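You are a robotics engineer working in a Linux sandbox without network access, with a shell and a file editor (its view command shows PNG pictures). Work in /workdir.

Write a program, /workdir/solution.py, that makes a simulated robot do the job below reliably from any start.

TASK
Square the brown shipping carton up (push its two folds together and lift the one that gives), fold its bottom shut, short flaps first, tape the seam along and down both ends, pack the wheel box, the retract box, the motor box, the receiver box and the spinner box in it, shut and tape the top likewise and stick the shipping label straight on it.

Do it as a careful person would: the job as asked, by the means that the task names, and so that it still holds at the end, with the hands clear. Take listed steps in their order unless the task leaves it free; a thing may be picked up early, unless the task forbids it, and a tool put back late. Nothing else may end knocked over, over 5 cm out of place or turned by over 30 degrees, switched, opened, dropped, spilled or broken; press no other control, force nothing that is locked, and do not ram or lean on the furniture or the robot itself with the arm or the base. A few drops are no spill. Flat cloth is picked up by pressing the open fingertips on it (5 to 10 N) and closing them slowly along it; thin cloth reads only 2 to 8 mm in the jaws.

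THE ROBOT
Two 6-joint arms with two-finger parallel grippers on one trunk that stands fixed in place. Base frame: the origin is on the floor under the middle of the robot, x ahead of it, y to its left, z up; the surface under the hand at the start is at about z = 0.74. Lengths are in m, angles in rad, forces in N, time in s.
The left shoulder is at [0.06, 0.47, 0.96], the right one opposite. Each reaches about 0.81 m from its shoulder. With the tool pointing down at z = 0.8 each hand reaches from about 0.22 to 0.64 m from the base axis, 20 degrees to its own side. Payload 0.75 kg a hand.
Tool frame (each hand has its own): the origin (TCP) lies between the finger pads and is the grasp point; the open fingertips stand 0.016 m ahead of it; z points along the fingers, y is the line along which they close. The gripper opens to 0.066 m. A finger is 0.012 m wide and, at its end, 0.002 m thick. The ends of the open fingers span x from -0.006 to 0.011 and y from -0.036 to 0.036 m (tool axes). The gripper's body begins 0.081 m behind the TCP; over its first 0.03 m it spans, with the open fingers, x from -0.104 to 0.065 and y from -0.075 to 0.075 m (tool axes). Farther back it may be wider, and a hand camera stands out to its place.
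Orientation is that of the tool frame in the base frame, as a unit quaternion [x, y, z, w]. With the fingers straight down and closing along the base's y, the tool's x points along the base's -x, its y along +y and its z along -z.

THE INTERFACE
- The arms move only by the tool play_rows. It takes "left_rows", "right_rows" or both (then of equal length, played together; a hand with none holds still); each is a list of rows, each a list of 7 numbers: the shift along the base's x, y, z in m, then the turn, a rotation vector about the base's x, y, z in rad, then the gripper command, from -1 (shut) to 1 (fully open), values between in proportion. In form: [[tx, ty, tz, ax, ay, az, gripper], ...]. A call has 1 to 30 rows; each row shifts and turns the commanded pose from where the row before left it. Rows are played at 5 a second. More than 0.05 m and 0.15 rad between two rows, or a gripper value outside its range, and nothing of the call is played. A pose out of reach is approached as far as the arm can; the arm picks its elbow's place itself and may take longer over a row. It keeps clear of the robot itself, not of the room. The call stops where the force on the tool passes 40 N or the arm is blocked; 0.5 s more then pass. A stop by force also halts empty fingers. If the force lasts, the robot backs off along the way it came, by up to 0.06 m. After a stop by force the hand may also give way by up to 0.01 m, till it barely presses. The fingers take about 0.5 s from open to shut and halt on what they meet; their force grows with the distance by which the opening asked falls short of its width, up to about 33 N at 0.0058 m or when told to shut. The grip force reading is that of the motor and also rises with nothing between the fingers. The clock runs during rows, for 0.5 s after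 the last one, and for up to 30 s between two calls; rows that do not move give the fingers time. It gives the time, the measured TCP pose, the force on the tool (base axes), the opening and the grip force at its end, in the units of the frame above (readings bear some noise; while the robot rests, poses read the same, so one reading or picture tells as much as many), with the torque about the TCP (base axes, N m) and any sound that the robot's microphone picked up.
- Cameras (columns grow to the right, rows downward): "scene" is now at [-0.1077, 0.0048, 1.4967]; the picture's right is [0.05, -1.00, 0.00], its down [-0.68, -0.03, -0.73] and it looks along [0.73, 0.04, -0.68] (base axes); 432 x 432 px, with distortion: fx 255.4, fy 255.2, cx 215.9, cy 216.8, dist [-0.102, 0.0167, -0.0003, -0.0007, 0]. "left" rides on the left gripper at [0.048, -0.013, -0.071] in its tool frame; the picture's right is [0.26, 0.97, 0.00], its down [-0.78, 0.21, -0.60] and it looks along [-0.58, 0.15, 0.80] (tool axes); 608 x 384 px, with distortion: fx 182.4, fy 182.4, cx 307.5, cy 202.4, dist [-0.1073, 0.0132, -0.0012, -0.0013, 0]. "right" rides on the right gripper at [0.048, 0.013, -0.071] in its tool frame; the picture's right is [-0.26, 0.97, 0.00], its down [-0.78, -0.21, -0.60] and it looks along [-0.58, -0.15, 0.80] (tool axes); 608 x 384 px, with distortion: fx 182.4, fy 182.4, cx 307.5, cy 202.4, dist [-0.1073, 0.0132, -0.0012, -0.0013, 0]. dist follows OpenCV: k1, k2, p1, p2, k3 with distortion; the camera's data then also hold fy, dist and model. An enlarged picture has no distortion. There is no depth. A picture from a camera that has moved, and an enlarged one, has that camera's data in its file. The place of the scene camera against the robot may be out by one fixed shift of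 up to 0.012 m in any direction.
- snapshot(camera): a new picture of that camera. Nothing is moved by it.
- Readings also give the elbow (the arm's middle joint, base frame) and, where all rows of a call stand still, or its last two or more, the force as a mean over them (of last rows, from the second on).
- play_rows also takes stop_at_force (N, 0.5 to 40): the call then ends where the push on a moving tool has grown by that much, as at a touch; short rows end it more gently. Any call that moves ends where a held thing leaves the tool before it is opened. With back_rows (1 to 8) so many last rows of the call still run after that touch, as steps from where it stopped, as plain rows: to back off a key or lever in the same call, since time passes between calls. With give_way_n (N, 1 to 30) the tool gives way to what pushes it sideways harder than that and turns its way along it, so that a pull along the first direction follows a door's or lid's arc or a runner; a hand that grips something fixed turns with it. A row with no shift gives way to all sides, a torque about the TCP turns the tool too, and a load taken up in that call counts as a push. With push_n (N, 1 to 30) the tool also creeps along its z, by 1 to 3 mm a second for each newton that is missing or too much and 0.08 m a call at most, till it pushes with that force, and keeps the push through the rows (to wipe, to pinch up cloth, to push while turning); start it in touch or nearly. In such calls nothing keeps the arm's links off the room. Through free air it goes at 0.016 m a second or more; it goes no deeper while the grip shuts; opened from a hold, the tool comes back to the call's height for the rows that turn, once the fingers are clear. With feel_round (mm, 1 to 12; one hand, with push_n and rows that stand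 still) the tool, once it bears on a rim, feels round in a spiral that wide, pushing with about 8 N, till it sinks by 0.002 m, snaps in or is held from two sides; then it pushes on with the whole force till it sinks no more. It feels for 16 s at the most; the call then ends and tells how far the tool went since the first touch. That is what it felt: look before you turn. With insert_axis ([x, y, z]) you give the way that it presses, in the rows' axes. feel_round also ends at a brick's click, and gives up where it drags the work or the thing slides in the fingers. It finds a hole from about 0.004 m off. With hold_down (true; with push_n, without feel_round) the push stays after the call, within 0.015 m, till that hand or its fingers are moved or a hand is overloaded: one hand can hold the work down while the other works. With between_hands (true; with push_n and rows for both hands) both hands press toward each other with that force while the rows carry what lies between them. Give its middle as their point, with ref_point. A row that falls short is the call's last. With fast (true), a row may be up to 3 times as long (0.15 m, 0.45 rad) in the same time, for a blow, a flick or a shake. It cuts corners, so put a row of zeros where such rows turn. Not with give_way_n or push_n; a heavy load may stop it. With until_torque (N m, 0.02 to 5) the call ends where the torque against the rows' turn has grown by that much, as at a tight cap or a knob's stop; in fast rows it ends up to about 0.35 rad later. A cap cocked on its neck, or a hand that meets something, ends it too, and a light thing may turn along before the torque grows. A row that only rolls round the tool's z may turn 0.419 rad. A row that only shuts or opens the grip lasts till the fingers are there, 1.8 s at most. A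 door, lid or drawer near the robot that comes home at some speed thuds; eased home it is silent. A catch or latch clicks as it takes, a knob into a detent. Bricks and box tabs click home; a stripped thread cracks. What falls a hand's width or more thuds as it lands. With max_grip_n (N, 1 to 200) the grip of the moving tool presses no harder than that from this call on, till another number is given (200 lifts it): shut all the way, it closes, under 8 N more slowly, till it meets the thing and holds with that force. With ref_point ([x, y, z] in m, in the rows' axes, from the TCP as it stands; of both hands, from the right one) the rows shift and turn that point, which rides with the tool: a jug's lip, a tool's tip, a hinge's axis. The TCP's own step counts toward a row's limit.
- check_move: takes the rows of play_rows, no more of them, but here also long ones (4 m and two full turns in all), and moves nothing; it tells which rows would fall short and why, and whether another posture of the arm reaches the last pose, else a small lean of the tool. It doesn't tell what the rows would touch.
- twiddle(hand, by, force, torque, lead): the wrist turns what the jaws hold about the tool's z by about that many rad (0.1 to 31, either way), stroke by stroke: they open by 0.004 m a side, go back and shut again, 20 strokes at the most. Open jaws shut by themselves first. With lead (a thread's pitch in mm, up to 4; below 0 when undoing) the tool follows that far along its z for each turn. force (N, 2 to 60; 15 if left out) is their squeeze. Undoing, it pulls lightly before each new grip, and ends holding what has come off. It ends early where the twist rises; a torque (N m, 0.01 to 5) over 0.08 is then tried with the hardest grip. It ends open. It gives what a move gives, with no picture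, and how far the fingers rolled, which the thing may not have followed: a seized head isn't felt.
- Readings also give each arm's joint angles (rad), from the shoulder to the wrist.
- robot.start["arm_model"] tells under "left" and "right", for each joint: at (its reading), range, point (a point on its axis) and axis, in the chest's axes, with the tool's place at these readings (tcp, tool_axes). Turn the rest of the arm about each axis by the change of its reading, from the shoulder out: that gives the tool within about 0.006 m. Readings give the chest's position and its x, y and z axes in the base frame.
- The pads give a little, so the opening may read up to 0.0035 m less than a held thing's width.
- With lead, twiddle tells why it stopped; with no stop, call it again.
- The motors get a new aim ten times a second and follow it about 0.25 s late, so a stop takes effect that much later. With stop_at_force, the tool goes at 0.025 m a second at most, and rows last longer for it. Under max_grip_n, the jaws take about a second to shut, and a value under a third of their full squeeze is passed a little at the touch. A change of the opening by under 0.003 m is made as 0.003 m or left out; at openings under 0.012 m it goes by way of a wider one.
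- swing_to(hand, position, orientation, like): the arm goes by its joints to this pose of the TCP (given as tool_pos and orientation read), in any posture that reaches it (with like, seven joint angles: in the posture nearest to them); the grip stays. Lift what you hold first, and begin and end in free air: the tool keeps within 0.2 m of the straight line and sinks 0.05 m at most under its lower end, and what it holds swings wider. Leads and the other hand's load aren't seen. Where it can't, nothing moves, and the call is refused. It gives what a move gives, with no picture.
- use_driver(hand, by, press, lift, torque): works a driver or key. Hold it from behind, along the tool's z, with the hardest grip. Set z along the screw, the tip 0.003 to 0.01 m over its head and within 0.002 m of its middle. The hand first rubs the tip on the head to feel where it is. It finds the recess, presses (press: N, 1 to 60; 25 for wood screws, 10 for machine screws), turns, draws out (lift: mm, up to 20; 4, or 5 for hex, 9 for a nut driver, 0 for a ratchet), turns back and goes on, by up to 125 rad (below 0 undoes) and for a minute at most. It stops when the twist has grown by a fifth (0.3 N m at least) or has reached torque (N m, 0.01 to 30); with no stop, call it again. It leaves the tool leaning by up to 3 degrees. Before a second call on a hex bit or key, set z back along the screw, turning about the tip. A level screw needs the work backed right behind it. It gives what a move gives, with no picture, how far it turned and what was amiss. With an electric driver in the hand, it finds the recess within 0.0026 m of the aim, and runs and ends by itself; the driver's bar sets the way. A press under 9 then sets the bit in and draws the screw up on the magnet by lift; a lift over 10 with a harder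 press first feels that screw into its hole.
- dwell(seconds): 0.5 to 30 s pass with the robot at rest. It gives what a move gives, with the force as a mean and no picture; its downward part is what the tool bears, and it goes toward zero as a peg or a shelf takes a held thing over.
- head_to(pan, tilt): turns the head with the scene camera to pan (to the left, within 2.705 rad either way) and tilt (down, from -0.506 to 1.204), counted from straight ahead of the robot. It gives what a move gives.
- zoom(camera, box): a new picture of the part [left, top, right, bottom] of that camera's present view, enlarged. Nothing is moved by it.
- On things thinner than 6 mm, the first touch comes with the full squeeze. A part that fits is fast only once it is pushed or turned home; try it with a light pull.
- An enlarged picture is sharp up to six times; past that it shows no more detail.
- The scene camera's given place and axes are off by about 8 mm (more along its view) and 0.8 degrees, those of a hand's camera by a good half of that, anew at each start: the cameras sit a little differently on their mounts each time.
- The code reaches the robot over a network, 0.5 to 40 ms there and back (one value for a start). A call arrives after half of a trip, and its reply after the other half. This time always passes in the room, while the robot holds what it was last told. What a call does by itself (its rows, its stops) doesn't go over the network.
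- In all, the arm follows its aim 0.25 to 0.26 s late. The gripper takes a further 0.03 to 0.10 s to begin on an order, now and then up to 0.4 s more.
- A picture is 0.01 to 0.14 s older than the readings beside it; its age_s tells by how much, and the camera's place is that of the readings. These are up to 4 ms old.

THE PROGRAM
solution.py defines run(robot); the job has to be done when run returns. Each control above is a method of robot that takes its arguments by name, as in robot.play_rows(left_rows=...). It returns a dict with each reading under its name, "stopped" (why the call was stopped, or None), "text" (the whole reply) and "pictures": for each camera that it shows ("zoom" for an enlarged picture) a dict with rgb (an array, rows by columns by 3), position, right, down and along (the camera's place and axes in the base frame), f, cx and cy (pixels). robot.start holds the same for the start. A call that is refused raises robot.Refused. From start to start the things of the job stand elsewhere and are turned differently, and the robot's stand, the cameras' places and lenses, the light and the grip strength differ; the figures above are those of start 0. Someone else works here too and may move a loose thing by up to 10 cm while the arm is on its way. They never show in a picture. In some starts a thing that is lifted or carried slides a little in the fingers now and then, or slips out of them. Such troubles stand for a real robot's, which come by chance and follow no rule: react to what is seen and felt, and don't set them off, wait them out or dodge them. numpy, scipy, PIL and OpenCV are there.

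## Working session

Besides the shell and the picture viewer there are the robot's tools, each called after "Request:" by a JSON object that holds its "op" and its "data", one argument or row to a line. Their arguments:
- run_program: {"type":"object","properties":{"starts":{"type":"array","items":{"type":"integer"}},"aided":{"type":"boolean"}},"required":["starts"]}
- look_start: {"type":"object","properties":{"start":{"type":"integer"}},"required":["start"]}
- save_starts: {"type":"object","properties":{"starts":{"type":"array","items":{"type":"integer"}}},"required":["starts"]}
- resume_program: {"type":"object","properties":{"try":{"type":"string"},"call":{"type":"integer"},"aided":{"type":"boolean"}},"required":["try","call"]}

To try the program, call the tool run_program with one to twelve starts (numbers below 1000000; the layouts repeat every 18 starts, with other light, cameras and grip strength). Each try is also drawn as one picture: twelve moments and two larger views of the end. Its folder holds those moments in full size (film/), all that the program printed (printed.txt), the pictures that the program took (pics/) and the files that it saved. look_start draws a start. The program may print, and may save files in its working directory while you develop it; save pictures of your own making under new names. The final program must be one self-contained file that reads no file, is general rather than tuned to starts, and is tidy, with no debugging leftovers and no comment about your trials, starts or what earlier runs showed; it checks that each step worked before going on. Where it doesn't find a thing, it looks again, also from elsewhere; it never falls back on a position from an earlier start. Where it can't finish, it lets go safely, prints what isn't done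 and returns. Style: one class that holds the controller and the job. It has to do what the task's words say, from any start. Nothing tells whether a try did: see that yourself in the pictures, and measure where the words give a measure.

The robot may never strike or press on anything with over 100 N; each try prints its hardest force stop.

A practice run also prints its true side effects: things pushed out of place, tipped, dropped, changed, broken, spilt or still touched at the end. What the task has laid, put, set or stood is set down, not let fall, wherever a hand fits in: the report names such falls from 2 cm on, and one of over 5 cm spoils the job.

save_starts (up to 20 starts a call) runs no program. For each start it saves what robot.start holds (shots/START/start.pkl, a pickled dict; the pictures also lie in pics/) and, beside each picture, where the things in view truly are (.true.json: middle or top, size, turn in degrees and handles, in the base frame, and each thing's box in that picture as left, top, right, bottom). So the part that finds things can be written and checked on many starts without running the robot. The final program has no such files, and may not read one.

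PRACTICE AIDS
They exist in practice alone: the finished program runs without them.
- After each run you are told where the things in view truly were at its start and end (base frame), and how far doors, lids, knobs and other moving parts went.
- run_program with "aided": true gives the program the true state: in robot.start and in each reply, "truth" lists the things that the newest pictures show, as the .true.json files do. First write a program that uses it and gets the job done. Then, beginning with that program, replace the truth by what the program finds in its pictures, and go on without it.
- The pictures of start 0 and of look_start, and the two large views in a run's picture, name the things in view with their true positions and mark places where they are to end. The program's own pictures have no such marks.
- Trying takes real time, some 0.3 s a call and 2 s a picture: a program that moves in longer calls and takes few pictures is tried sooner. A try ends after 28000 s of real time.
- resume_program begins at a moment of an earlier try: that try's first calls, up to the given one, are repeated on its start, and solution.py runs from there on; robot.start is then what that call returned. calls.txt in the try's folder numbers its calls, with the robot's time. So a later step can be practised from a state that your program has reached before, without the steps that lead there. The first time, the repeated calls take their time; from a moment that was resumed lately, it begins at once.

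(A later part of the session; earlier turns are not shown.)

```bash
cd /workdir; ls; wc -l src/* dev/*.py; cat src/a_geometry.py src/b_vision.py
```

```text
__pycache__
dev
pics
runs
shots
solution.py
src
start0
view
   153 src/a_geometry.py
   185 src/b_vision.py
   191 src/c_arms.py
   136 src/d_sight.py
   234 src/e_carton.py
    64 src/f_tape.py
   243 dev/base.py
    55 dev/calib.py
    57 dev/calib2.py
   283 dev/core.py
    43 dev/dry.py
    71 dev/dv.py
    25 dev/e1.py
    28 dev/e10.py
    21 dev/e11.py
    21 dev/e12.py
     7 dev/e13.py
    19 dev/e14.py
    22 dev/e15.py
    22 dev/e16.py
    13 dev/e17.py
    17 dev/e2.py
    26 dev/e3.py
    21 dev/e4.py
    18 dev/e5.py
    20 dev/e6.py
    24 dev/e7.py
    34 dev/e8.py
    12 dev/e9.py
    23 dev/f1.py
    12 dev/f2.py
    15 dev/f3.py
    14 dev/f4.py
    19 dev/f5.py
     8 dev/f6.py
    18 dev/f7.py
    21 dev/f8.py
    14 dev/f9.py
    14 dev/g.py
    16 dev/kin.py
    24 dev/lay.py
    12 dev/lg.py
    11 dev/m1.py
    13 dev/m2.py
    18 dev/mont.py
    14 dev/rect.py
    37 dev/srch.py
    23 dev/st.py
    16 dev/sysid.py
    10 dev/sysid2.py
    21 dev/sysid3.py
    13 dev/sysid4.py
     9 dev/t1.py
    12 dev/t2.py
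    16 dev/t3.py
     7 dev/t4.py
    37 dev/t5.py
    38 dev/t6.py
    19 dev/t7.py
    15 dev/t8.py
  2604 total
import cv2
import numpy as np
from scipy.ndimage import map_coordinates
from scipy.optimize import least_squares
from scipy.spatial.transform import Rotation

HANDS = ('left', 'right')
CAMERAS = ('scene',) + HANDS
SIDE = {'left': 1, 'right': -1}
X, Y, Z = np.eye(3)
TABLE = 0.74

# Arm: joint limits, stiffness (N m/rad) and the lag that friction causes (rad).
LOW = np.array([-3.054, -1.815, 0.035, -3.054, -1.833, -3.054])
HIGH = np.array([3.054, 1.222, 3.107, 3.054, 2.199, 3.054])
STIFFNESS = np.array([50.0, 250.0, 240.0, 70.0, 40.0, 10.0])
FRICTION = np.array([0.002, 0.012, 0.006, 0.004, 0.005, 0.004])
MAX_TRIM = np.array([0.16, 0.07, 0.05, 0.08, 0.12, 0.25])
TIP = 0.016


def vec(*values):
    return np.array(values, float)


def unit(v):
    return v / np.linalg.norm(v)


def sin(degrees):
    return np.sin(np.radians(degrees))


def cos(degrees):
    return np.cos(np.radians(degrees))


def heading(degrees):
    return vec(cos(degrees), sin(degrees), 0)


def bearing(v):
    return np.degrees(np.arctan2(v[1], v[0]))


def wrap(degrees, period=360):
    return (degrees + period / 2) % period - period / 2


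def spin(rotvec):
    return cv2.Rodrigues(np.asarray(rotvec, float))[0]


def turn(axis, degrees):
    return spin(axis * np.radians(degrees))


def rotvec_of(R):
    return Rotation.from_matrix(R).as_rotvec()


def frame(z, x=None, y=None):
    """Tool axes with the fingers along z, and x or y as near to the given way as can be."""
    z = unit(z)
    x = np.cross(y, z) if x is None else x
    x = unit(x - z * (x @ z))
    return np.column_stack([x, np.cross(z, x), z])


def leaning(lean, x=None, y=None):
    """Tool axes with the fingers down, the wrist leaning the way of `lean` by its length in degrees."""
    angle = np.linalg.norm(lean)
    return frame(-Z * cos(angle) - lean * sin(angle) / max(angle, 1e-9), x, y)


def tip_at(point, R, x=0.0, y=0.0):
    """The pose that puts this place of the fingertips on the point."""
    return point - R @ vec(x, y, TIP), R


def shoulder(hand):
    return vec(0.06, 0.47 * SIDE[hand], 0.96)


def forward(hand, q):
    s = -SIDE[hand]
    R = spin(Z * s * q[0]) @ spin(Y * q[1])
    p = shoulder(hand) + R @ vec(0.0596, 0, 0.3)
    R = R @ spin(Y * q[2])
    p = p + R[:, 2] * 0.3
    R = R @ spin(Z * s * q[3]) @ spin(Y * q[4]) @ spin(Z * s * q[5])
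    return p + R[:, 2] * 0.2, R


def inverse(hand, pose):
    """Joint angles for a pose, with the wrist bent down; None if out of reach."""
    p, R = pose
    s, upper, kink = -SIDE[hand], np.hypot(0.0596, 0.3), np.arctan2(0.0596, 0.3)
    w = p - R[:, 2] * 0.2 - shoulder(hand)
    d = np.linalg.norm(w)
    if not 0.05 < d < upper + 0.2995:
        return None
    q0 = np.arctan2(w[1], w[0])
    q1 = np.arctan2(np.hypot(w[0], w[1]), w[2]) - np.arccos((upper**2 + d * d - 0.09) / (2 * upper * d)) - kink
    q2 = np.pi - np.arccos((upper**2 + 0.09 - d * d) / (0.6 * upper)) + kink
    M = (spin(Z * q0) @ spin(Y * (q1 + q2))).T @ R
    q = vec(s * q0, q1, q2, s * np.arctan2(M[1, 2], M[0, 2]),
            np.arccos(np.clip(M[2, 2], -1, 1)), s * np.arctan2(M[2, 1], -M[2, 0]))
    return q if np.all(q > LOW + 0.02) and np.all(q < HIGH - 0.02) else None


def offset(a, b):
    """Shift and turn from pose a to pose b."""
    return np.r_[b[0] - a[0], rotvec_of(b[1] @ a[1].T)]


def jacobian(hand, q):
    here = forward(hand, q)
    return np.column_stack([offset(here, forward(hand, q + d)) for d in np.eye(6) * 1e-4]) * 1e4


def between(a, b, t):
    d = offset(a, b) * t
    return a[0] + d[:3], spin(d[3:]) @ a[1]


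def steps(a, b, shift, angle):
    d = offset(a, b)
    return max(1, int(np.ceil(max(np.linalg.norm(d[:3]) / shift, np.linalg.norm(d[3:]) / angle))))


def shifted(pose, shift):
    return pose[0] + shift, pose[1]


def compose(a, b):
    return a[0] + a[1] @ b[0], a[1] @ b[1]


def invert(pose):
    return -pose[1].T @ pose[0], pose[1].T


def nudged(pose, change):
    """The pose shifted and turned in its own axes."""
    return compose(pose, (change[:3], spin(change[3:6])))




def in_step(stages):
    """Turn a list of the hands' poses into a list of poses for each hand."""
    return {h: [stage[h] for stage in stages] for h in stages[0]}
# Carton: half its inner length, width and height, the flaps' length and the board's thickness.
LONG, WIDE, TALL, FLAP, BOARD = 0.12, 0.085, 0.0467, 0.085, 0.004
BOXES = {'wheel': vec(0.085, 0.054, 0.03), 'retract': vec(0.08, 0.048, 0.032), 'motor': vec(0.075, 0.054, 0.04),
         'receiver': vec(0.066, 0.044, 0.024), 'spinner': vec(0.056, 0.054, 0.042)}
LABEL = vec(0.114, 0.076, 0.0004)
ROLL = vec(-0.1085, 0.058, 0)
CARD_RGB = vec(0.6, 0.47, 0.32)

# Colours: hue and its spread in degrees, least and most saturation, least brightness.
COLOURS = {'warm': (31, 22, 0.2, 0.7, 0.2), 'carton': (31, 11, 0.3, 0.64, 0.08), 'tape': (34, 9, 0.62, 1.1, 0.12), 'gun': (3, 12, 0.45, 1.1, 0.12),
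           'wheel': (48, 8, 0.55, 1.1, 0.2), 'retract': (0, 181, -1, 0.17, 0.45), 'motor': (219, 9, 0.5, 1.1, 0.12),
           'receiver': (140, 30, 0.25, 1.1, 0.12), 'spinner': (3, 12, 0.45, 1.1, 0.12), 'label': (0, 181, -1, 0.2, 0.55)}
FINGERS = np.array([[[x, y * side, z] for xs, ys, z in (((-0.003, 0.009), (0.033, 0.035), 0.015),
                                                        ((-0.006, 0.0155), (0.033, 0.044), -0.013))
                     for x in xs for y in ys] for side in (-1, 1)])
CUBE = np.array([[i, j, k] for i in (-0.5, 0.5) for j in (-0.5, 0.5) for k in (-0.5, 0.5)])


def block(middle, *edges):
    return middle + CUBE @ np.array(edges)


def slab(start, end, rise, thickness):
    """A board that stands on the line from start to end."""
    return block((start + end + rise + thickness) / 2, end - start, rise, thickness)


def disc(middle, radius, height):
    return np.array([middle + heading(a) * radius + Z * height * k for a in range(0, 360, 15) for k in (-0.5, 0.5)])


def placed(pose, solids):
    return pose[0] + solids @ pose[1].T


def flat_pose(x, y, yaw, z):
    return vec(x, y, z), turn(Z, yaw)


def gun_layers():
    """The tape gun's coloured parts: origin in the roller, z along it, the handle towards -x."""
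    handle = np.tile(block(vec(-0.2355, 0.0335, 0), X * 0.121, Y * 0.022, Z * 0.028), (6, 1))
    return [(np.array([handle, disc(ROLL + Z * 0.025, 0.038, 0.001)]), ['gun']),
            (np.array([handle, disc(ROLL, 0.055, 0.048)]), ['gun', 'tape'])]


def carton_solids(shear, upper, lower):
    """Walls and flaps, x along the seam and z along the tube. Flaps go right, far, left, near; 90 is shut."""
    across = heading(shear) * WIDE
    corners = [-X * LONG - across, X * LONG - across, X * LONG + across, -X * LONG + across]
    solids = []
    for i, (a, b) in enumerate(zip(corners, corners[1:] + corners[:1])):
        along = unit(b - a)
        out = np.cross(along, Z)
        solids.append(slab(a - Z * TALL, b - Z * TALL, 2 * TALL * Z, out * BOARD))
        for up, angle in ((Z, upper[i]), (-Z, lower[i])):
            hinge = up * (TALL + BOARD * (i % 2 == 0))
            solids.append(slab(a + hinge + along * 0.003, b + hinge - along * 0.003,
                               FLAP * (up * cos(angle) - out * sin(angle)), BOARD * (out * cos(angle) + up * sin(angle))))
    return np.array(solids)


def carton_pose(stance, x, y, seam, shear):
    """Lying, its upper flaps point to the left of the way `seam`; on stilts, it stands on its lower flaps."""
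    if stance == 'lying':
        return vec(x, y, TABLE + BOARD + WIDE * sin(shear)), turn(Z, seam) @ turn(X, -90)
    return vec(x, y, TABLE + TALL + BOARD + (FLAP if stance == 'on stilts' else BOARD)), turn(Z, seam)


def make_view(picture, gain):
    rgb, f = picture['rgb'], vec(picture['f'], picture.get('fy', picture['f']))
    centre = vec(picture['cx'], picture['cy'])
    if picture.get('dist') is not None:
        rgb = cv2.undistort(rgb, np.array([[f[0], 0, centre[0]], [0, f[1], centre[1]], Z]), np.array(picture['dist']))
    axes = np.column_stack([picture['right'], picture['down'], picture['along']])
    return tinted({'rgb': cv2.GaussianBlur(rgb.astype(np.float32) / 255, (0, 0), 0.7), 'f': f, 'centre': centre,
                   'pose': (np.array(picture['position']), axes)}, gain)


def tinted(view, gain):
    rgb = (view['rgb'] * gain).astype(np.float32)
    return dict(view, rgb=rgb, hsv=cv2.split(cv2.cvtColor(rgb, cv2.COLOR_RGB2HSV)))


def eye(view, bias, slip):
    """Where the camera truly was, given the joints' errors and its own error on its mount."""
    pose = view['mount'][0] + slip[:3], spin(slip[3:]) @ view['mount'][1]
    return compose(forward(view['camera'], view['joints'] + bias), pose) if view['camera'] in HANDS else pose


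def project(view, points):
    seen = (points - view['pose'][0]) @ view['pose'][1]
    return view['centre'] + view['f'] * seen[..., :2] / np.maximum(seen[..., 2:], 0.01)


def on_level(view, pixels, z):
    """Where the rays through the pixels meet the level z."""
    flat = (pixels - view['centre']) / view['f']
    rays = np.concatenate([flat, np.ones_like(flat[..., :1])], -1) @ view['pose'][1].T
    return view['pose'][0] + rays * (z - view['pose'][0][2]) / np.minimum(rays[..., 2:], -1e-3)


def likeness(view, *colours):
    """1 where the view has one of the colours, 0 where it shows the dark robot, -1 elsewhere."""
    h, s, v = view['hsv']
    like = np.where((s < 0.3) & (v < 0.26) | (v < 0.08), 0, -1).astype(np.float32)
    for hue, spread, pale, rich, dim in (COLOURS[c] for c in colours):
        like[(np.abs(wrap(h - hue)) < spread) & (s > pale) & (s < rich) & (v > dim)] = 1
    return like


def paint(drawing, shape):
    cover = np.zeros(shape, np.uint8)
    for solid in np.clip(drawing * 16, -1e6, 1e6).astype(np.int32):
        cv2.fillConvexPoly(cover, cv2.convexHull(solid), 1, shift=4)
    return cover


def sample(image, pixels):
    return map_coordinates(image, [pixels[..., 1], pixels[..., 0]], order=1)


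def trace(view, like, drawing, reach):
    """Match points of the drawn solids' common outline with edges of the coloured area near them."""
    marks = []
    for k, solid in enumerate(drawing):
        hull = cv2.convexHull(solid.astype(np.float32), returnPoints=False).ravel()
        for i, j in zip(hull, np.roll(hull, -1)):
            count = min(200, round(np.linalg.norm(solid[j] - solid[i]) / 5))
            marks += [(k, i, j, (n + 0.5) / count) for n in range(count)]
    marks = np.reshape(marks, (-1, 4))
    (k, i, j), t = marks[:, :3].T.astype(int), marks[:, 3:]
    points, along = drawing[k, i] * (1 - t) + drawing[k, j] * t, drawing[k, j] - drawing[k, i]
    normals = along[:, ::-1] * vec(1, -1) / np.linalg.norm(along, axis=1, keepdims=True)
    cover = paint(drawing, like.shape).astype(np.float32)
    outer = (sample(cover, points + 2 * normals) + sample(cover, points + 5 * normals) < 0.2) \
        & (sample(cover, points - normals) > 0.5)
    span = np.arange(-reach - 3, reach + 3.1, 0.5)
    lines = points[:, None] + normals[:, None] * span[:, None]
    kind = sample(like, lines)
    rgb = np.stack([sample(view['rgb'][..., c], lines) for c in range(3)], -1)
    strength = np.linalg.norm(rgb[:, 7:-5] - rgb[:, 5:-7], axis=2) * (kind[:, :-12] > 0.5) * (kind[:, 12:] < -0.5)
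    strength = strength * (1 - 0.5 * (span[6:-6] / reach) ** 2)
    found = outer & (strength.max(1) > 0.01)
    edges = lines[np.arange(len(lines)), 6 + strength.argmax(1)]
    open_to_view = outer & (np.abs(kind[:, [0, -1]]).min(1) > 0.5)
    return (k[found], i[found], j[found], t[found], normals[found], edges[found]), (found | open_to_view).sum()


def overlay(draw, guess, spread, likes):
    """Roughly the parameters for which the drawn solids cover most of the coloured area and least else."""
    small = [like[::2, ::2] for like in likes]

    def score(x):
        return sum(like[paint(d / 2, like.shape) > 0].sum() for like, d in zip(small, draw(x)))

    x, best = guess, score(guess)
    for size in (1, 0.5, 0.25, 0.12, 0.06):
        for _ in range(12):
            before = best
            for step in np.r_[np.diag(spread), -np.diag(spread)] * size:
                if (new := score(x + step)) > best:
                    x, best = x + step, new
            if best == before:
                break
    return x, best


def fit(draw, x, guess, spread, views, likes, reaches):
    """The parameters that lay the outlines on the edges, and the share of the outlines that then has an edge."""
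    for reach in reaches:
        traces = [trace(*seen, reach) for seen in zip(views, likes, draw(x))]

        def errors(x):
            gaps = [((d[k, i] * (1 - t) + d[k, j] * t - edges) * normals).sum(1)
                    for d, ((k, i, j, t, normals, edges), _) in zip(draw(x), traces)]
            gaps = np.concatenate(gaps)
            return np.r_[gaps / (1 + (3 * gaps / reach) ** 2) ** 0.25, 2 * (x - guess) / spread]

        result = least_squares(errors, x, x_scale=spread, max_nfev=6)
        x = result.x
    near = np.abs(result.fun[:-len(x)]) < 1.3
    return x, near.sum() / max(20, sum(count for _, count in traces))
```

```bash
cd /workdir; cat src/c_arms.py src/d_sight.py
```

```text
# Where the carton is worked on: x, y and the way of its seam.
FLAT_PLACE = vec(0.44, 0.02, 90)
STAND_PLACE = vec(0.39, 0.02, 90)
TAPE_PLACE = vec(0.37, 0.06, 41)

# Joint angles from which the hand cameras look at the flat carton.
OUTLOOKS = np.array([[0.5, 0.6, 1.0, 0.35, 1.7, -0.3], [0.0, 0.33, 1.7, 0.74, 1.38, -1.36], [0.27, 0.34, 1.76, 0.68, 1.11, -2.1],
                     [0.55, -0.04, 2.2, 0.52, 0.51, -1.02], [0.75, 0.17, 1.9, 0.0, 0.67, 0.22], [0.65, 0.09, 2.0, -0.05, 0.66, 1.36],
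                     [1.1, 0.06, 1.76, -0.55, 1.17, 1.13], [0.62, 0.5, 1.1, -0.08, 1.62, 1.3]])


class Packer:
    def __init__(self, robot):
        self.robot = robot
        self.now = robot.start
        self.bias = {h: np.zeros(6) for h in HANDS}  # true joint angles less their readings
        self.trim = {h: np.zeros(6) for h in HANDS}  # lead of the aim that carries the load
        self.lead = {h: np.zeros(6) for h in HANDS}  # lead of the aim that overcomes friction
        self.aim = {h: self.reading(h) for h in HANDS}  # what the motors were last told
        self.goal = {h: self.joints(h) for h in HANDS}  # where the joints are meant to be
        self.point = {h: Z * TIP for h in HANDS}  # where forces act, in tool axes
        self.jaws = {h: 1.0 for h in HANDS}
        self.adrift = set()  # hands whose aim the robot has cut short
        self.gain = {c: np.ones(3) for c in CAMERAS}  # white balance
        self.slip = {c: np.zeros(6) for c in CAMERAS}  # errors of the cameras on their mounts
        self.lens = {}
        self.stance = 'lying'
        self.place = vec(0.42, 0.01, 90, 2)  # the carton's x, y, way of its seam and angle between its walls
        self.gun = None  # the tape gun's pose in the left hand
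        self.upper, self.lower = np.zeros(4), np.zeros(4)  # angles of its flaps

    # Arms

    def call(self, name, **arguments):
        reply = getattr(self.robot, name)(**arguments)
        if 'left_tool_pos' in reply:
            self.now = reply
        return reply

    def reading(self, hand):
        return np.array(self.now[hand + '_tool_pos']), Rotation.from_quat(self.now[hand + '_orientation']).as_matrix()

    def joints(self, hand):
        return np.delete(self.now[hand + '_joint angles'], 2) + self.bias[hand]

    def pose(self, hand):
        return forward(hand, self.joints(hand))

    def target(self, hand):
        return forward(hand, self.goal[hand])

    def gap(self, hand):
        return self.now[hand + '_finger_gap']

    def solve(self, hand, pose):
        q = inverse(hand, pose)
        if q is None:
            raise RuntimeError(f'the {hand} hand cannot reach {pose[0].round(3)}')
        return q

    def drive(self, paths, push={}):
        """Play lists of joint angles, one per hand, with the leads for load and friction added."""
        count = max(map(len, paths.values()))
        rows = {h: [] for h in paths}
        last = {h: self.joints(h) for h in paths}
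        for i in range(count):
            aims = {}
            for h, path in paths.items():
                q = self.goal[h] = path[min(i, len(path) - 1)]
                way = q - last[h]
                self.lead[h] = np.where(np.abs(way) > 0.002, FRICTION * np.sign(way), self.lead[h] * (i > 0))
                last[h] = q
                if h in push:
                    self.trim[h] = self.leverage(h) @ push[h] / STIFFNESS
                aims[h] = forward(h, np.clip(q - self.bias[h] + self.trim[h] + self.lead[h], LOW, HIGH))
            parts = max(steps(self.aim[h], aims[h], 0.049, 0.147) for h in paths)
            for h in paths:
                rows[h] += [[*map(float, offset(self.aim[h], aims[h]) / parts), float(self.jaws[h])]] * parts
                self.aim[h] = aims[h]
        for i in range(0, len(rows[h]), 30):
            reply = self.call('play_rows', **{h + '_rows': rows[h][i:i + 30] for h in paths})
            self.adrift |= {h for h in paths if h + ' hand out of reach' in reply['text']}
            if reply['stopped']:
                for h in paths:
                    self.aim[h], self.goal[h] = self.reading(h), self.joints(h)
                    self.adrift.add(h)
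                    self.relax(h)
                raise RuntimeError(f'a move was cut short ({reply["stopped"]})')

    def route(self, paths, shift, angle):
        """Joint angles along straight lines through lists of poses, in step for both hands."""
        paths = {h: path if isinstance(path, list) else [path] for h, path in paths.items()}
        here = {h: self.target(h) for h in paths}
        out = {h: [] for h in paths}
        for i in range(max(map(len, paths.values()))):
            there = {h: path[min(i, len(path) - 1)] for h, path in paths.items()}
            count = max(steps(here[h], there[h], shift, angle) for h in paths)
            for h in paths:
                out[h] += [self.solve(h, between(here[h], there[h], (k + 1) / count)) for k in range(count)]
            here = there
        return out

    def glide(self, shift=0.03, push={}, **paths):
        """Move along straight lines through poses, without feedback on the way; `push` gives forces to put on."""
        self.drive(self.route(paths, shift, 0.12), push)

    def travel(self, **poses):
        """Move through free air, joint by joint."""
        paths = {}
        for h, pose in poses.items():
            q0, q1 = self.goal[h], self.solve(h, pose)
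            marks = [forward(h, q0 + (q1 - q0) * t) for t in np.linspace(0, 1, 11)]
            count = max(steps(a, b, 0.004, 0.013) for a, b in zip(marks, marks[1:]))
            paths[h] = [q0 + (q1 - q0) * (k + 1) / count for k in range(count)]
        self.drive(paths)

    def learn_load(self, hand):
        """Take over as load whatever part of the joints' lag friction cannot explain."""
        q = inverse(hand, self.aim[hand])
        if q is not None:
            lag = q + self.bias[hand] - self.joints(hand)
            self.trim[hand] = np.clip(np.clip(self.trim[hand], lag - FRICTION, lag + FRICTION), -MAX_TRIM, MAX_TRIM)

    def leverage(self, hand):
        """Joint torques for each newton at the hand's working point."""
        J = jacobian(hand, self.goal[hand])
        return J[:3].T + np.cross(J[3:].T, self.target(hand)[1] @ self.point[hand])

    def load(self, hand):
        """The force that the hand is putting on."""
        lag = self.leverage(hand) / (STIFFNESS * FRICTION)[:, None]
        return np.linalg.lstsq(lag, self.trim[hand] / FRICTION, rcond=None)[0]

    def bear(self, hand, force):
        """Set the push along the given force's line to that force."""
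        way = unit(force)
        self.trim[hand] = self.trim[hand] + self.leverage(hand) @ (force - way * (self.load(hand) @ way)) / STIFFNESS

    def relax(self, *hands):
        for h in hands:
            self.trim[h] = np.zeros(6)

    def creep(self, shift=0.012, push={}, **paths):
        """Move through poses in short steps, making up for the load; `push` gives forces to keep up."""
        route = self.route(paths, shift, shift * 10)
        for qs in zip(*route.values()):
            for h in route:
                self.learn_load(h)
                if h in push:
                    self.bear(h, push[h])
            self.drive({h: [q] for h, q in zip(route, qs)})

    def miss(self, hand):
        return offset(self.target(hand), self.pose(hand))

    def settle(self, *hands, within=0.002, tries=4):
        for _ in range(tries):
            late = [h for h in hands if np.linalg.norm(self.miss(h) * vec(1, 1, 1, 0.1, 0.1, 0.1)) > within]
            if not late:
                return
            for h in late:
                self.learn_load(h)
            self.drive({h: [self.goal[h]] for h in late})

    def grip(self, rows=3, **jaws):
        self.jaws.update(jaws)
        self.call('play_rows', **{h + '_rows': [[0.0] * 6 + [float(g)]] * rows for h, g in jaws.items()})

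    def swing(self, hand, pose):
        """Give the motors a fresh aim."""
        q = self.goal[hand] = self.solve(hand, pose)
        self.adrift.discard(hand)
        p, R = self.aim[hand] = forward(hand, q - self.bias[hand])
        self.call('swing_to', hand=hand, position=p.tolist(), orientation=Rotation.from_matrix(R).as_quat().tolist(),
                  like=np.insert(q - self.bias[hand], 2, 0).tolist())

    def rise(self, height, *hands):
        self.relax(*hands)
        low = [h for h in hands if self.target(h)[0][2] < height - 0.01]
        if low:
            self.glide(0.04, **{h: shifted(self.target(h), Z * (height - self.target(h)[0][2])) for h in low})

    def park(self, *hands):
        """Out of the way, with the hand cameras facing the middle of the table."""
        self.relax(*hands)
        poses = {h: (vec(0.33, 0.38 * SIDE[h], 1.06), frame(-Z, x=Y * SIDE[h])) for h in hands}
        self.travel(**poses)
        for h in self.adrift & set(hands):
            self.swing(h, poses[h])

    # Sight

    def look(self, camera, middle=None, size=None):
        """A view from a camera; with a middle and a size, an enlarged one of that space."""
        joints = self.joints(camera) - self.bias[camera] if camera in HANDS else None
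        if middle is None:
            picture = self.call('snapshot', camera=camera)['pictures'][camera]
        else:
            lens = self.corrected(dict(self.lens[camera], joints=joints))
            whole = vec(*lens['rgb'].shape[1::-1]) - 1
            part = whole * np.clip(size * lens['f'][0] / np.linalg.norm(middle - lens['pose'][0]) / whole[1], 0.17, 1)
            corner = np.clip(project(lens, middle) - part / 2, 0, whole - part)
            picture = self.call('zoom', camera=camera, box=[round(v) for v in (*corner, *corner + part)])['pictures']['zoom']
        view = make_view(picture, self.gain[camera])
        view.update(camera=camera, joints=joints, mount=view['pose'])
        if camera in HANDS:
            view['mount'] = compose(invert(forward(camera, joints)), view['pose'])
        if middle is None:
            self.lens[camera] = view
        return self.corrected(view)

    def corrected(self, view):
        return dict(view, pose=eye(view, self.bias.get(view['camera']), self.slip[view['camera']]))

    def solids(self, place, upper):
        return placed(carton_pose(self.stance, *place), carton_solids(place[3], upper, self.lower))

    def middle(self):
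        return carton_pose(self.stance, *self.place)[0]

    def match(self, views, shear=0.5, flaps=1):
        """Fit the carton to the views and tell how well it fits; the numbers say how unsure its angles are."""
        likes = [likeness(v, 'carton', 'tape') for v in views]

        def draw(x):
            solids = self.solids(x[:4], x[4:])
            return [project(v, solids) for v in views]

        guess, spread = np.r_[self.place, self.upper], np.r_[0.04, 0.04, 12, shear, np.ones(4) * flaps]
        rough = overlay(lambda x: draw(np.r_[x, self.upper]), self.place, spread[:4] * vec(1, 1, 1, shear > 1), likes)[0]
        x, quality = fit(draw, np.r_[rough, self.upper], guess, spread, views, likes, (10, 6, 3))
        return x[:4], x[4:], quality

    def survey(self, cameras=CAMERAS, **unsure):
        """Find the carton anew and tell how far it is from where it was thought to be."""
        for size in (0.55, 0.9):
            place, upper, quality = self.match([self.look(c, self.middle(), size) for c in cameras], **unsure)
            if quality > 0.55:
                change = np.linalg.norm((place - self.place) * vec(1, 1, 0.002, 0))
                self.place, self.upper = place, upper
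                return change
        raise RuntimeError('the carton is not seen in the shape that it should have')

    def locate(self, layers, views, pose_of, guesses, spread):
        """Fit a thing, given as layers of solids with their colours, from the best of some guesses."""
        seen = [(v, solids, likeness(v, *colours)) for v in views for solids, colours in layers]
        likes = [like for _, _, like in seen]

        def draw(x):
            pose = pose_of(x)
            return [project(v, placed(pose, solids)) for v, solids, _ in seen]

        rough = max((overlay(draw, guess, spread, likes) for guess in guesses), key=lambda found: found[1])[0]
        return fit(draw, rough, rough, spread, [v for v, _, _ in seen], likes, (8, 5, 3))

    def patches(self, view, colour, z, least, most):
        """Middles of the patches of a colour over the table whose area, in m2 at the level z, is in the range."""
        mask = cv2.morphologyEx((likeness(view, colour) > 0).astype(np.uint8), cv2.MORPH_CLOSE, np.ones((5, 5)))
        found = []
        for outline in cv2.findContours(mask, cv2.RETR_EXTERNAL, cv2.CHAIN_APPROX_NONE)[0]:
            points = on_level(view, outline[:, 0].astype(float), z)[:, :2]
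            x, y = points.mean(0)
            if 0.15 < x < 0.85 and abs(y) < 0.68 and least < cv2.contourArea(points.astype(np.float32)) < most:
                found.append((x, y))
        return found

    def balance(self, views):
        """Take the white balance of a camera from the carton's board."""
        solids = self.solids(self.place, self.upper)
        board = [v['rgb'][(paint(project(v, solids), v['rgb'].shape[:2]) > 0) & (likeness(v, 'warm') > 0)] for v in views]
        if sum(map(len, board)) < 500:
            raise RuntimeError('the flat carton is not found')
        gain = CARD_RGB / np.median(np.concatenate(board), axis=0)
        self.gain[views[0]['camera']] *= gain
        return [tinted(v, gain) for v in views]

    def centre_on_fingers(self, views):
        """The shift of a hand camera on its mount, from the outline of the open fingers."""
        view = dict(views[0], rgb=np.percentile([v['rgb'] for v in views], 85, axis=0))
        dark = np.where(view['rgb'].max(2) < 0.3, 1, -1).astype(np.float32)
        return fit(lambda x: [project(dict(view, pose=shifted(view['mount'], x)), FINGERS)],
                   np.zeros(3), np.zeros(3), np.full(3, 0.005), [view], [dark], (14, 7, 3, 2))[0]

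    def calibrate(self):
        """Find the joints' and the cameras' errors from many views of the flat carton's outline."""
        self.call('head_to', pan=0.0, tilt=0.85)
        self.park(*HANDS)
        self.balance([self.look('scene')])
        for _ in range(3):
            self.survey(['scene'])
            views = {h: [self.look(h)] for h in HANDS}
            for q in OUTLOOKS:
                self.travel(**{h: forward(h, q) for h in HANDS})
                for h in HANDS:
                    views[h].append(self.look(h))
            self.park(*HANDS)
            if self.survey(['scene']) < 0.004 and self.adjust(views) > 0.7:
                return
        raise RuntimeError('the cameras do not agree about the flat carton')

    def adjust(self, views):
        views = {c: self.balance(v) for c, v in dict(views, scene=[self.look('scene', self.middle(), 0.6)]).items()}
        likes = {c: [likeness(v, 'carton') for v in views[c]] for c in CAMERAS}

        def draw(x, cameras=CAMERAS):
            solids = self.solids(np.r_[x[:3], self.place[3]], self.upper)
            errors = dict(zip(CAMERAS, x[3:].reshape(3, 2, 6)))
            return [project(dict(v, pose=eye(v, *errors[c])), solids) for c in cameras for v in views[c]]

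        arm, mount = vec(0.02, 0.02, 0.02, 0.04, 0.04, 0.05), np.repeat([0.0005, 0.005], 3)
        spread = np.r_[0.03, 0.03, 3, arm, np.repeat([0.008, 0.012], 3), arm, mount, arm, mount]
        guess = np.r_[self.place[:3], np.zeros(36)]
        for h, at in zip(HANDS, (15, 27)):
            guess[at + 6:at + 9] = self.centre_on_fingers(views[h])
        x = guess.copy()
        for h, at in zip(HANDS, (15, 27)):
            x[at:at + 6] = overlay(lambda b: draw(np.r_[x[:at], b, x[at + 6:]], [h]), np.zeros(6), arm, likes[h])[0]
        x, quality = fit(draw, x, guess, spread, *(sum((a[c] for c in CAMERAS), []) for a in (views, likes)), (12, 8, 4, 3, 3))
        self.place[:3] = x[:3]
        for c, (bias, slip) in zip(CAMERAS, x[3:].reshape(3, 2, 6)):
            self.slip[c] = slip
            if c in HANDS:
                self.goal[c] = self.goal[c] + bias - self.bias[c]
                self.bias[c] = bias
        return quality
```

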